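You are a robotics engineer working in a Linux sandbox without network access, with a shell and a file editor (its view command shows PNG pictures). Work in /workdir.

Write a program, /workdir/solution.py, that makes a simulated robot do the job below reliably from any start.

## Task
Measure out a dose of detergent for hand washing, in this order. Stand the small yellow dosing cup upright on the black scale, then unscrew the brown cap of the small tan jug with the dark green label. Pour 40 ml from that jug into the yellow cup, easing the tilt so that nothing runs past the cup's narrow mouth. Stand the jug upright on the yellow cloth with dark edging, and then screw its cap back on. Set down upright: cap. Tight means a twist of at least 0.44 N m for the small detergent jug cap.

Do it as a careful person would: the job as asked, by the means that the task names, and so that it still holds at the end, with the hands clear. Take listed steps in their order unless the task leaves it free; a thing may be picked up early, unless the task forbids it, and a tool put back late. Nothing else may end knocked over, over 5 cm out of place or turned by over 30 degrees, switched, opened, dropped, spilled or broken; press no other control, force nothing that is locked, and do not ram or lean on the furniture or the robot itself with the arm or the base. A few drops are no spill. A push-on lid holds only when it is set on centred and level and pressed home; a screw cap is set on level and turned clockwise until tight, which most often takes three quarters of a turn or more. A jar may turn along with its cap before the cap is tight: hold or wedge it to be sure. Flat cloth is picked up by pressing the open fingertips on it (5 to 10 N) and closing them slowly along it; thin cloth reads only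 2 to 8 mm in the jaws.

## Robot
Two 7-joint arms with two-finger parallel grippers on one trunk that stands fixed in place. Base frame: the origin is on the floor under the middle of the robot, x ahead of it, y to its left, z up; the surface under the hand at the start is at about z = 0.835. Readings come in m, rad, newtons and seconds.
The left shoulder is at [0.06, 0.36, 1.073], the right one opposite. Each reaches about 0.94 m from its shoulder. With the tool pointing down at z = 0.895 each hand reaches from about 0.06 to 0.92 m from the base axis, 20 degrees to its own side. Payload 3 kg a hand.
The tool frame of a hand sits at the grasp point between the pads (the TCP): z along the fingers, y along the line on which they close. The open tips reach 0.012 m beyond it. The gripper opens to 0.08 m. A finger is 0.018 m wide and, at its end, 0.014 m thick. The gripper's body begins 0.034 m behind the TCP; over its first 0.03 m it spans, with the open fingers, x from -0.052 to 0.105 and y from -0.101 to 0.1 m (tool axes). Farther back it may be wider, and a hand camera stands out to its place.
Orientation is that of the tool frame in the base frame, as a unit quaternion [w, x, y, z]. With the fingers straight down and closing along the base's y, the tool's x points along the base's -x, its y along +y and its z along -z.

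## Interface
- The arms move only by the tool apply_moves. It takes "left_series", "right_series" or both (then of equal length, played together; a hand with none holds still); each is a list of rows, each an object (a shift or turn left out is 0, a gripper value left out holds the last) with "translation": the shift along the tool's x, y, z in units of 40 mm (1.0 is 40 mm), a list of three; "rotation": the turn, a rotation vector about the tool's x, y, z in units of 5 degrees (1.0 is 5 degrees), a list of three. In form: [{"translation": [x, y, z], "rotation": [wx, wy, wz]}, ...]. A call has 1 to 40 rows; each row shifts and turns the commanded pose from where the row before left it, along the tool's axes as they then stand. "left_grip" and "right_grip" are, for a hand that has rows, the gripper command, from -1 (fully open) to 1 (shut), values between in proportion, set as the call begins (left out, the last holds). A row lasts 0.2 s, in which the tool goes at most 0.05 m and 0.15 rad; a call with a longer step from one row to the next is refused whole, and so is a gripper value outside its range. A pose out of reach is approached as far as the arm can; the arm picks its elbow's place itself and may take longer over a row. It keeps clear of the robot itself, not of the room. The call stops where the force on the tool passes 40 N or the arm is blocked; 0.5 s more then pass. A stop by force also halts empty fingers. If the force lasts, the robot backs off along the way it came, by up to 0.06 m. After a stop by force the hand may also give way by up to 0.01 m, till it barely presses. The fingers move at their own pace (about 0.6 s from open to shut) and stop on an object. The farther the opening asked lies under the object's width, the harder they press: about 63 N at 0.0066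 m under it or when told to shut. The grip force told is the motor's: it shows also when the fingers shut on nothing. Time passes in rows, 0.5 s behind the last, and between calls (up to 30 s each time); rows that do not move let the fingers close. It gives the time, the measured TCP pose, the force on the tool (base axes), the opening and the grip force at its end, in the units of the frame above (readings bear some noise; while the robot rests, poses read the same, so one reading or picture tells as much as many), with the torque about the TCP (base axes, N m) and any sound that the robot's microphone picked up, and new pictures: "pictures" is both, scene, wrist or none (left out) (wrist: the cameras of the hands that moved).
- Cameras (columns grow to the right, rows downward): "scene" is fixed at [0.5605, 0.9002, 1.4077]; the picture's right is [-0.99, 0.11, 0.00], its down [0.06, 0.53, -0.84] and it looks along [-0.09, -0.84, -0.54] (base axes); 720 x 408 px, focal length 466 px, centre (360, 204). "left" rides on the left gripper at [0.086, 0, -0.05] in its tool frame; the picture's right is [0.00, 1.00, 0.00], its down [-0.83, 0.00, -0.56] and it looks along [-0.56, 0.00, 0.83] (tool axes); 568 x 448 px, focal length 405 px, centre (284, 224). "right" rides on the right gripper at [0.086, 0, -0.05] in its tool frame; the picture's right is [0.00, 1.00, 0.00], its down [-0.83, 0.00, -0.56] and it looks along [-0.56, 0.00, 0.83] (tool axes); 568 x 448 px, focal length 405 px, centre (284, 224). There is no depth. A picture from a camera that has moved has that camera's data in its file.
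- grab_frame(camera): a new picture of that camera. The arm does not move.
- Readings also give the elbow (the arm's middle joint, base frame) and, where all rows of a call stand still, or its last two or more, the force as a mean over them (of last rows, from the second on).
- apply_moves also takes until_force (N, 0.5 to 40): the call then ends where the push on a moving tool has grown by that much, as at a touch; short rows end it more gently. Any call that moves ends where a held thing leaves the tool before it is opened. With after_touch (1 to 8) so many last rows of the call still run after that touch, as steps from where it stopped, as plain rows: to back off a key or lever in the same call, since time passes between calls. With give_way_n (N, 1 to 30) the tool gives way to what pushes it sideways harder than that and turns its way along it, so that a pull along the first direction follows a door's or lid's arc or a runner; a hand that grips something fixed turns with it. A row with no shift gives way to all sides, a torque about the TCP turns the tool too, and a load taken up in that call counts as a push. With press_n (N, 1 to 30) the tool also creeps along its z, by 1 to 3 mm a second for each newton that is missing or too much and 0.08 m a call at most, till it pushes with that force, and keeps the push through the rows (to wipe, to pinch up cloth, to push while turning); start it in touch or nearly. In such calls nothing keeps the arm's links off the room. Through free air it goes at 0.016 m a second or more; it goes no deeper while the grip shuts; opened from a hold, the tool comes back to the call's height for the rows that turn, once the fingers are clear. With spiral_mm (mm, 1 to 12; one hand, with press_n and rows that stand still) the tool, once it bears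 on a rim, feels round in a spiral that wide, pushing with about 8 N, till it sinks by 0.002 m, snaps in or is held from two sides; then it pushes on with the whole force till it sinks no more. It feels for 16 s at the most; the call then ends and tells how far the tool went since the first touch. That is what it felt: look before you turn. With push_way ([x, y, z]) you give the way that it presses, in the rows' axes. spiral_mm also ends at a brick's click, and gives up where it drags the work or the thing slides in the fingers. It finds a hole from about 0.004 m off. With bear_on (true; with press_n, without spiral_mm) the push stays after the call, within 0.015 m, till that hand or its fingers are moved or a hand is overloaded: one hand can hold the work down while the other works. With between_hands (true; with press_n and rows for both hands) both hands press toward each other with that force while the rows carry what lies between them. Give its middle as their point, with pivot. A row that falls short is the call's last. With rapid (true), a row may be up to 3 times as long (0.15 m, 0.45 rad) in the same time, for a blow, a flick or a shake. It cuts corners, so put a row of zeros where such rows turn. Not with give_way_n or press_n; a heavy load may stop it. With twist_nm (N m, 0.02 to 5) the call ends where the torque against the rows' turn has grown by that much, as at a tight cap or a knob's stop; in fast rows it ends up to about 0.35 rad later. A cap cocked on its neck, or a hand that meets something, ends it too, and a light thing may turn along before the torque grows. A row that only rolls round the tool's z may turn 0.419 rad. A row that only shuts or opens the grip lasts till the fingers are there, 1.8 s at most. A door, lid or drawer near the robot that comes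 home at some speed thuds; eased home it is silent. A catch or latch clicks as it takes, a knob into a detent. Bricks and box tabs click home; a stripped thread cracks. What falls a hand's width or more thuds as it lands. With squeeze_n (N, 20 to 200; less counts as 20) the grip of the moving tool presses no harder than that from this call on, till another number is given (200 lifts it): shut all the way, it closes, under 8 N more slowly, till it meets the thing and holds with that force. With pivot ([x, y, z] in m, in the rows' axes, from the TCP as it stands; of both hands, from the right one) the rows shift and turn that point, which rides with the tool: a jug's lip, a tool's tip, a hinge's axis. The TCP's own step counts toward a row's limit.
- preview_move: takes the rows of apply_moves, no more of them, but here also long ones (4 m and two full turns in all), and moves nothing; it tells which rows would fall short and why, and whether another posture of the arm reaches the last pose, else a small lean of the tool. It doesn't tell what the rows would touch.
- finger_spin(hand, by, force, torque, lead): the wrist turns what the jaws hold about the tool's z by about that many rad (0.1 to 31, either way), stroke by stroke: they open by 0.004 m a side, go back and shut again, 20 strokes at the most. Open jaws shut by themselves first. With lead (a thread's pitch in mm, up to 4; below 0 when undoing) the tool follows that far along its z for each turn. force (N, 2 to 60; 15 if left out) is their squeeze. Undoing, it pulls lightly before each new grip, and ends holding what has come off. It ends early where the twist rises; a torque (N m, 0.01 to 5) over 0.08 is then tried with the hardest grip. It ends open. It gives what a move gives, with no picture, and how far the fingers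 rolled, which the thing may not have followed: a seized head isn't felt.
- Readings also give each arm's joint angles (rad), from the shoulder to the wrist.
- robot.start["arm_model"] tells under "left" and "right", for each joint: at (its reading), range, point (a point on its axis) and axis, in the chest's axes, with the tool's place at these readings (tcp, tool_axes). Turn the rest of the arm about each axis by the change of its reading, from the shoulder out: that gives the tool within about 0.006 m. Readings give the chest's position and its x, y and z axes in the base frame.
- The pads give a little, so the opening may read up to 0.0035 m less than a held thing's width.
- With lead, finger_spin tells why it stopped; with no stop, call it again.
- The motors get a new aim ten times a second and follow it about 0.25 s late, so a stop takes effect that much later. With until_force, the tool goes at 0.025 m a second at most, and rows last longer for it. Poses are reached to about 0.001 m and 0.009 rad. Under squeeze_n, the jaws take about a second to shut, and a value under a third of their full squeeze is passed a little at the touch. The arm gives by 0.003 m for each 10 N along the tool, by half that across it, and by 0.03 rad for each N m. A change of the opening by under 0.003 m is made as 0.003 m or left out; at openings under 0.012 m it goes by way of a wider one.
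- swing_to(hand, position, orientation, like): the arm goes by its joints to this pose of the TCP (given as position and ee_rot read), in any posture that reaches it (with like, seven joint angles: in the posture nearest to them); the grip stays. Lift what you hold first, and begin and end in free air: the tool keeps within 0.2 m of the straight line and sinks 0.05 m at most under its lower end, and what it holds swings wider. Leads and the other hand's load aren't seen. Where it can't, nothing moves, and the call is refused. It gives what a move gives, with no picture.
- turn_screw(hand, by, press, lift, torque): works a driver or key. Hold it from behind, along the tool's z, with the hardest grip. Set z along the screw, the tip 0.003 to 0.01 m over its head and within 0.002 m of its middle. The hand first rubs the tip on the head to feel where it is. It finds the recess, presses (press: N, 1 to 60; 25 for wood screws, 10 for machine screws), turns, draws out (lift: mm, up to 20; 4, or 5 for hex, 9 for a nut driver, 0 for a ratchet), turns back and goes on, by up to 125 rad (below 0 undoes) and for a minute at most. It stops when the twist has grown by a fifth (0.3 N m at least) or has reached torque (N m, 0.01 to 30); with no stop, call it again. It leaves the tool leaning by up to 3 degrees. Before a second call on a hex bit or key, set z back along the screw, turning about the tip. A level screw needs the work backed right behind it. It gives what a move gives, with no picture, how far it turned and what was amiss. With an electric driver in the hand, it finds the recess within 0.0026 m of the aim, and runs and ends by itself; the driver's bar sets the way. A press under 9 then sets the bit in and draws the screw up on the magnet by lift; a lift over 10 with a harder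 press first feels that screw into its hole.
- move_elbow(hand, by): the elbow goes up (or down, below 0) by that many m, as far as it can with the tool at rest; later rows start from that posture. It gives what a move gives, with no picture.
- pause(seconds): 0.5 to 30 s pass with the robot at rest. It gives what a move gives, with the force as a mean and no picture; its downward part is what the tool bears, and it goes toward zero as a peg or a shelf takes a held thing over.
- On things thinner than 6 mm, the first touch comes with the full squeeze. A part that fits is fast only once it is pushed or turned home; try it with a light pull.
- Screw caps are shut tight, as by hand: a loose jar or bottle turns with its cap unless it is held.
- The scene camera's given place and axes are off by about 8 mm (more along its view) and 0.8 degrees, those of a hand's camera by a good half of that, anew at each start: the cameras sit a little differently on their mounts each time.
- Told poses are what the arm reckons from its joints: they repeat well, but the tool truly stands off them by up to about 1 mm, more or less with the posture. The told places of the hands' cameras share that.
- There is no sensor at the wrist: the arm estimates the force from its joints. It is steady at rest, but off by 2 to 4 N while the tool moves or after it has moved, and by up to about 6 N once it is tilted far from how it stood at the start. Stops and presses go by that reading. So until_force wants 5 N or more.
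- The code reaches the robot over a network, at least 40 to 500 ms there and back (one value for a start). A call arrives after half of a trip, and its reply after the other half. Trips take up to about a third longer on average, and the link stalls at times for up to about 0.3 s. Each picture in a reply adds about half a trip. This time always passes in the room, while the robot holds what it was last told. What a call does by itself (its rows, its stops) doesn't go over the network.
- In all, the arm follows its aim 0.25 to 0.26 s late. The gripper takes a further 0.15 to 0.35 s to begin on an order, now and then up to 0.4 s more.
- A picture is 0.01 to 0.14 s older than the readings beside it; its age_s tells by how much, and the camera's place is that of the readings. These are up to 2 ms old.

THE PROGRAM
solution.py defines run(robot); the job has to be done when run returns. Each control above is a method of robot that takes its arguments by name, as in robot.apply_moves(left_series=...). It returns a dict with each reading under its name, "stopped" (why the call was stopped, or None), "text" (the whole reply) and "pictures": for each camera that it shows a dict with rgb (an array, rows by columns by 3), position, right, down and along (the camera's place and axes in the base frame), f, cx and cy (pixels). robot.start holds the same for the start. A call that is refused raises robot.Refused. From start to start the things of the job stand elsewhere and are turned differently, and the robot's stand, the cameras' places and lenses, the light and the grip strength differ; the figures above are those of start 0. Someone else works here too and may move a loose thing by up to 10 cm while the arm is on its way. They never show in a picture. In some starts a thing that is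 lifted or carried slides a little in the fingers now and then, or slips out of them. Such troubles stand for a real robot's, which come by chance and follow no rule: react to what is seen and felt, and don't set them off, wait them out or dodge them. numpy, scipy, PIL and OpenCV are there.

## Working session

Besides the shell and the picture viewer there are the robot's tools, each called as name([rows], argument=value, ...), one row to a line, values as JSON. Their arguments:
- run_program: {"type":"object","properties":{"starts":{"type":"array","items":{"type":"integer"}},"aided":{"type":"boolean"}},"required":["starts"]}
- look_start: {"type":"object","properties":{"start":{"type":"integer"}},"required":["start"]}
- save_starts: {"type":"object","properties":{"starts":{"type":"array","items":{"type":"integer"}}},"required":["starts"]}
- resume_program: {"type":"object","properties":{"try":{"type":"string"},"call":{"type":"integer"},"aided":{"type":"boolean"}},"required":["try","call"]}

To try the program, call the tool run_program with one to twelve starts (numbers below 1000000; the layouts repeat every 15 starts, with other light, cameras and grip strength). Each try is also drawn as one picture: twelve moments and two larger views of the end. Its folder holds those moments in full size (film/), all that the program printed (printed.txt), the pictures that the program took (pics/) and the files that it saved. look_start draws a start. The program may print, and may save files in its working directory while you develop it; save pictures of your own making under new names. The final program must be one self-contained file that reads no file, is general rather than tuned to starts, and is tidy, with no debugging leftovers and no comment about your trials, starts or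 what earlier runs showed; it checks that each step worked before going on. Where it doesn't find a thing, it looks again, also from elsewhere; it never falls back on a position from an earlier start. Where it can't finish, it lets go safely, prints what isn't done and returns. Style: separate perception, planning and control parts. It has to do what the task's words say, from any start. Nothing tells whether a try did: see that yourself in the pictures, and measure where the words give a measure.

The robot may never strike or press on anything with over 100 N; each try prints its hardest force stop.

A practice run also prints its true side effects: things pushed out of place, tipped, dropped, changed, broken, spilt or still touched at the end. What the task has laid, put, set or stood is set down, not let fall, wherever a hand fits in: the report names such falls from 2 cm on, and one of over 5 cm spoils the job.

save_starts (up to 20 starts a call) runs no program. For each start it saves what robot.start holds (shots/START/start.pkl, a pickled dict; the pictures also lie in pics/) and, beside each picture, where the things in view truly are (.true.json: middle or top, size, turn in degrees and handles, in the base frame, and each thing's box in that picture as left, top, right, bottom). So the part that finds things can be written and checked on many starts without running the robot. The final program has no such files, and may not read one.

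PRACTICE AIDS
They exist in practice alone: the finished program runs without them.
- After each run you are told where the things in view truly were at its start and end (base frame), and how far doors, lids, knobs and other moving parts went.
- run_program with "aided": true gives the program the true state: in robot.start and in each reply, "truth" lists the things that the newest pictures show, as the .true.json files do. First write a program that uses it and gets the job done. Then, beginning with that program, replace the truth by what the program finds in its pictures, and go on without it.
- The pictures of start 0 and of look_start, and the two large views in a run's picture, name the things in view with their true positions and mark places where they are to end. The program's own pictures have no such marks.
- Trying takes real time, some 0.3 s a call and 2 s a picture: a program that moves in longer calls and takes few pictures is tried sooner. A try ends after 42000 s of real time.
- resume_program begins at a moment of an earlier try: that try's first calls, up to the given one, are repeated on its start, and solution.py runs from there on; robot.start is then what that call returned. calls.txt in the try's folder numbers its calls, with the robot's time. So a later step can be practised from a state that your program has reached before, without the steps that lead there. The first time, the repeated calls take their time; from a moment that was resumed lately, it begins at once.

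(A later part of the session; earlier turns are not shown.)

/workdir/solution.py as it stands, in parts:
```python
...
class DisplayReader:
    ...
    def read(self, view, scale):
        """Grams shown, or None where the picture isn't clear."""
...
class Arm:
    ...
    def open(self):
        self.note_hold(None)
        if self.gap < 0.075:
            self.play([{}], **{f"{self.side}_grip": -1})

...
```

View /workdir/view/a.png

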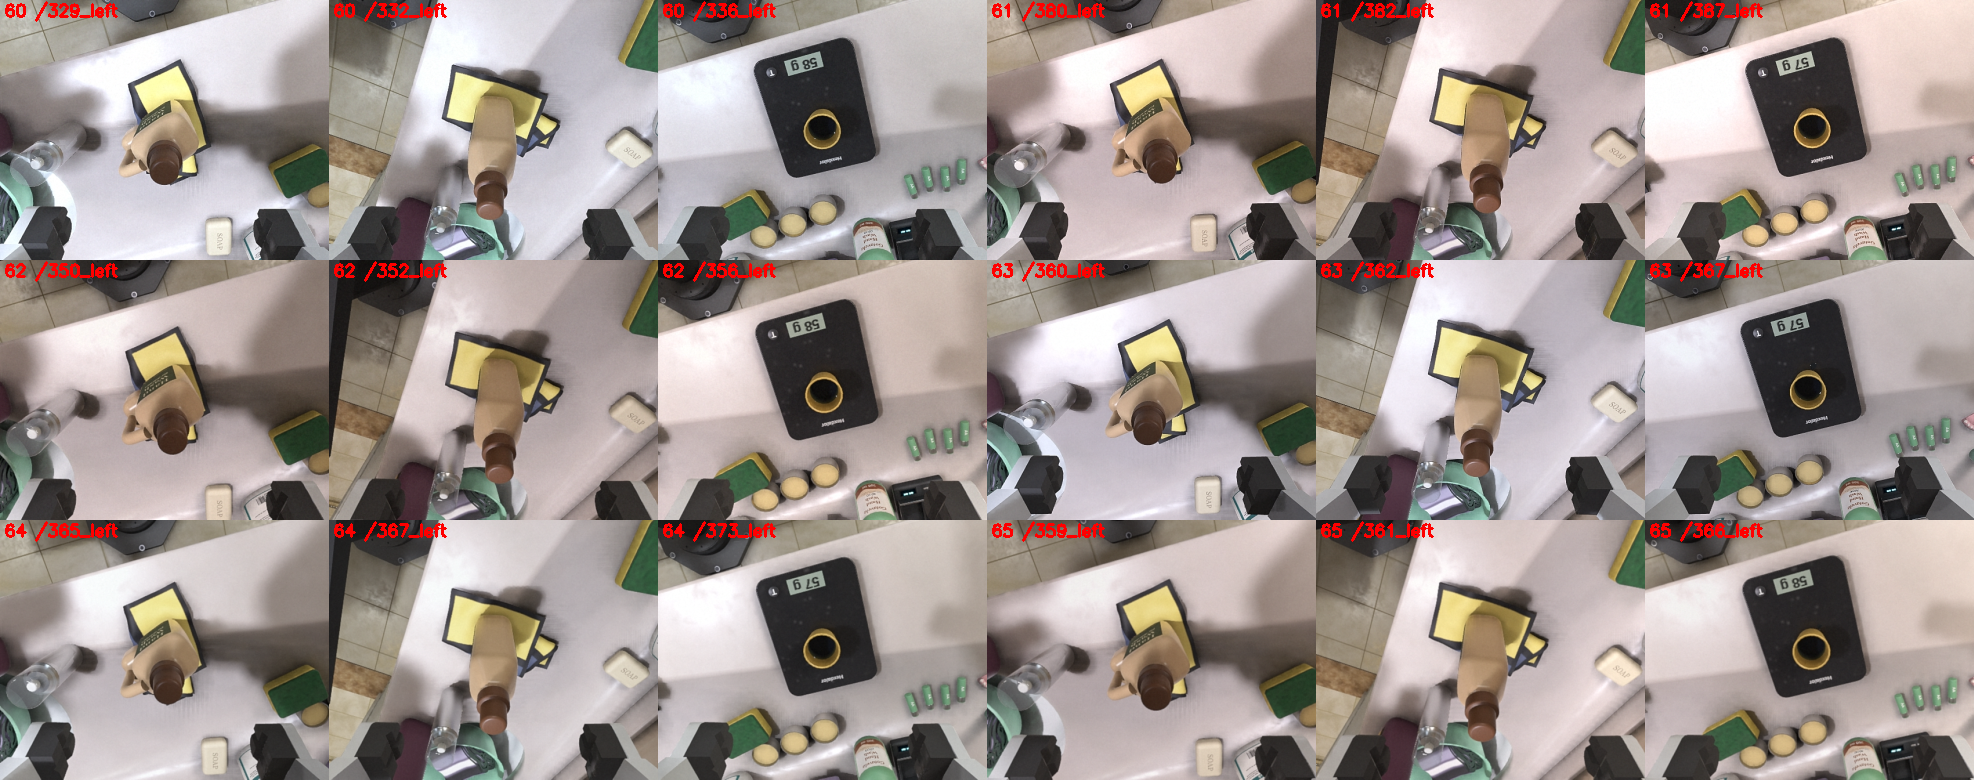

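View /workdir/view/b.png

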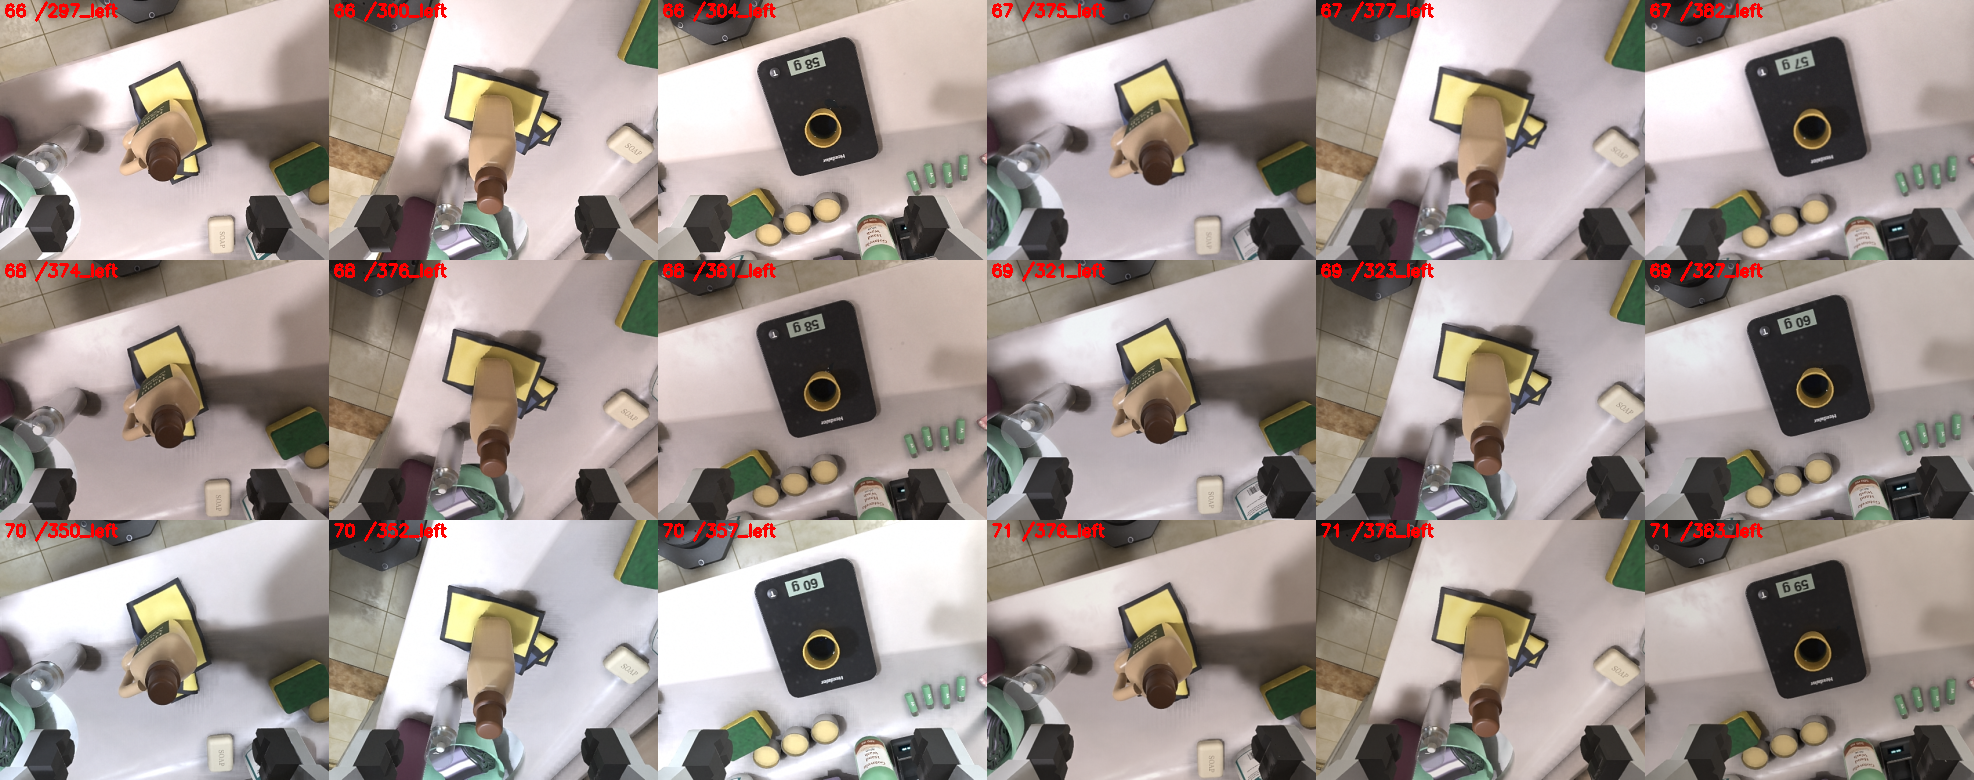

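```bash
cd /workdir; cmp solution.py runs/040_start71/solution.py && echo "identical to the tested file"; grep -nE "print\(|open\(|pickle|imwrite|imread|truth|TODO|debug|trial|^import|^from" solution.py; head -22 solution.py; grep -n "^# ====" solution.py; python3 - <<'E'
import ast,re
s=open('/workdir/solution.py').read(); t=ast.parse(s)
names=[n.name for n in ast.walk(t) if isinstance(n,(ast.FunctionDef,ast.ClassDef))]+[x.id for n in t.body if isinstance(n,ast.Assign) for g in n.targets for x in ast.walk(g) if isinstance(x,ast.Name)]
print('unused:',[n for n in names if not n.startswith('__') and len(re.findall(r'\b'+n+r'\b',s))<2])
E
```

```text
identical to the tested file
6:from collections import namedtuple
7:from contextlib import suppress
8:from functools import cached_property
9:from itertools import combinations, product
11:import cv2
12:import numpy as np
13:from scipy.optimize import least_squares
14:from scipy.spatial import Delaunay, cKDTree
15:from scipy.spatial.transform import Rotation
982:def flanks_are_open(jug, room):
1282:    def open(self):
1289:        self.open()
1507:            return self.jug_stands_at(place) if place else flanks_are_open(jug.pose, self.room_for(left, jug))
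1830:                print(f"Trouble: {trouble}")
1864:        print(f"The scale shows {job.dosing.poured} g more than with the empty cup: {poured:.1f} ml.")
1867:    print("Not done: " + "; ".join(to_do) + "." if to_do else "The job is done.")
"""Measure out a dose of detergent: cup onto the scale, cap off, pour, jug onto the cloth, cap on.

The file has four parts: geometry, perception, planning and control.
Lengths are in metres and angles in degrees unless a name says otherwise.
"""
from collections import namedtuple
from contextlib import suppress
from functools import cached_property
from itertools import combinations, product

import cv2
import numpy as np
from scipy.optimize import least_squares
from scipy.spatial import Delaunay, cKDTree
from scipy.spatial.transform import Rotation

# ============================================================================ geometry

UP = np.array([0.0, 0.0, 1.0])


class Pose:
17:# ============================================================================ geometry
245:# ============================================================================ perception
677:# ============================================================================ planning
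1118:# ============================================================================ control
unused: []
```

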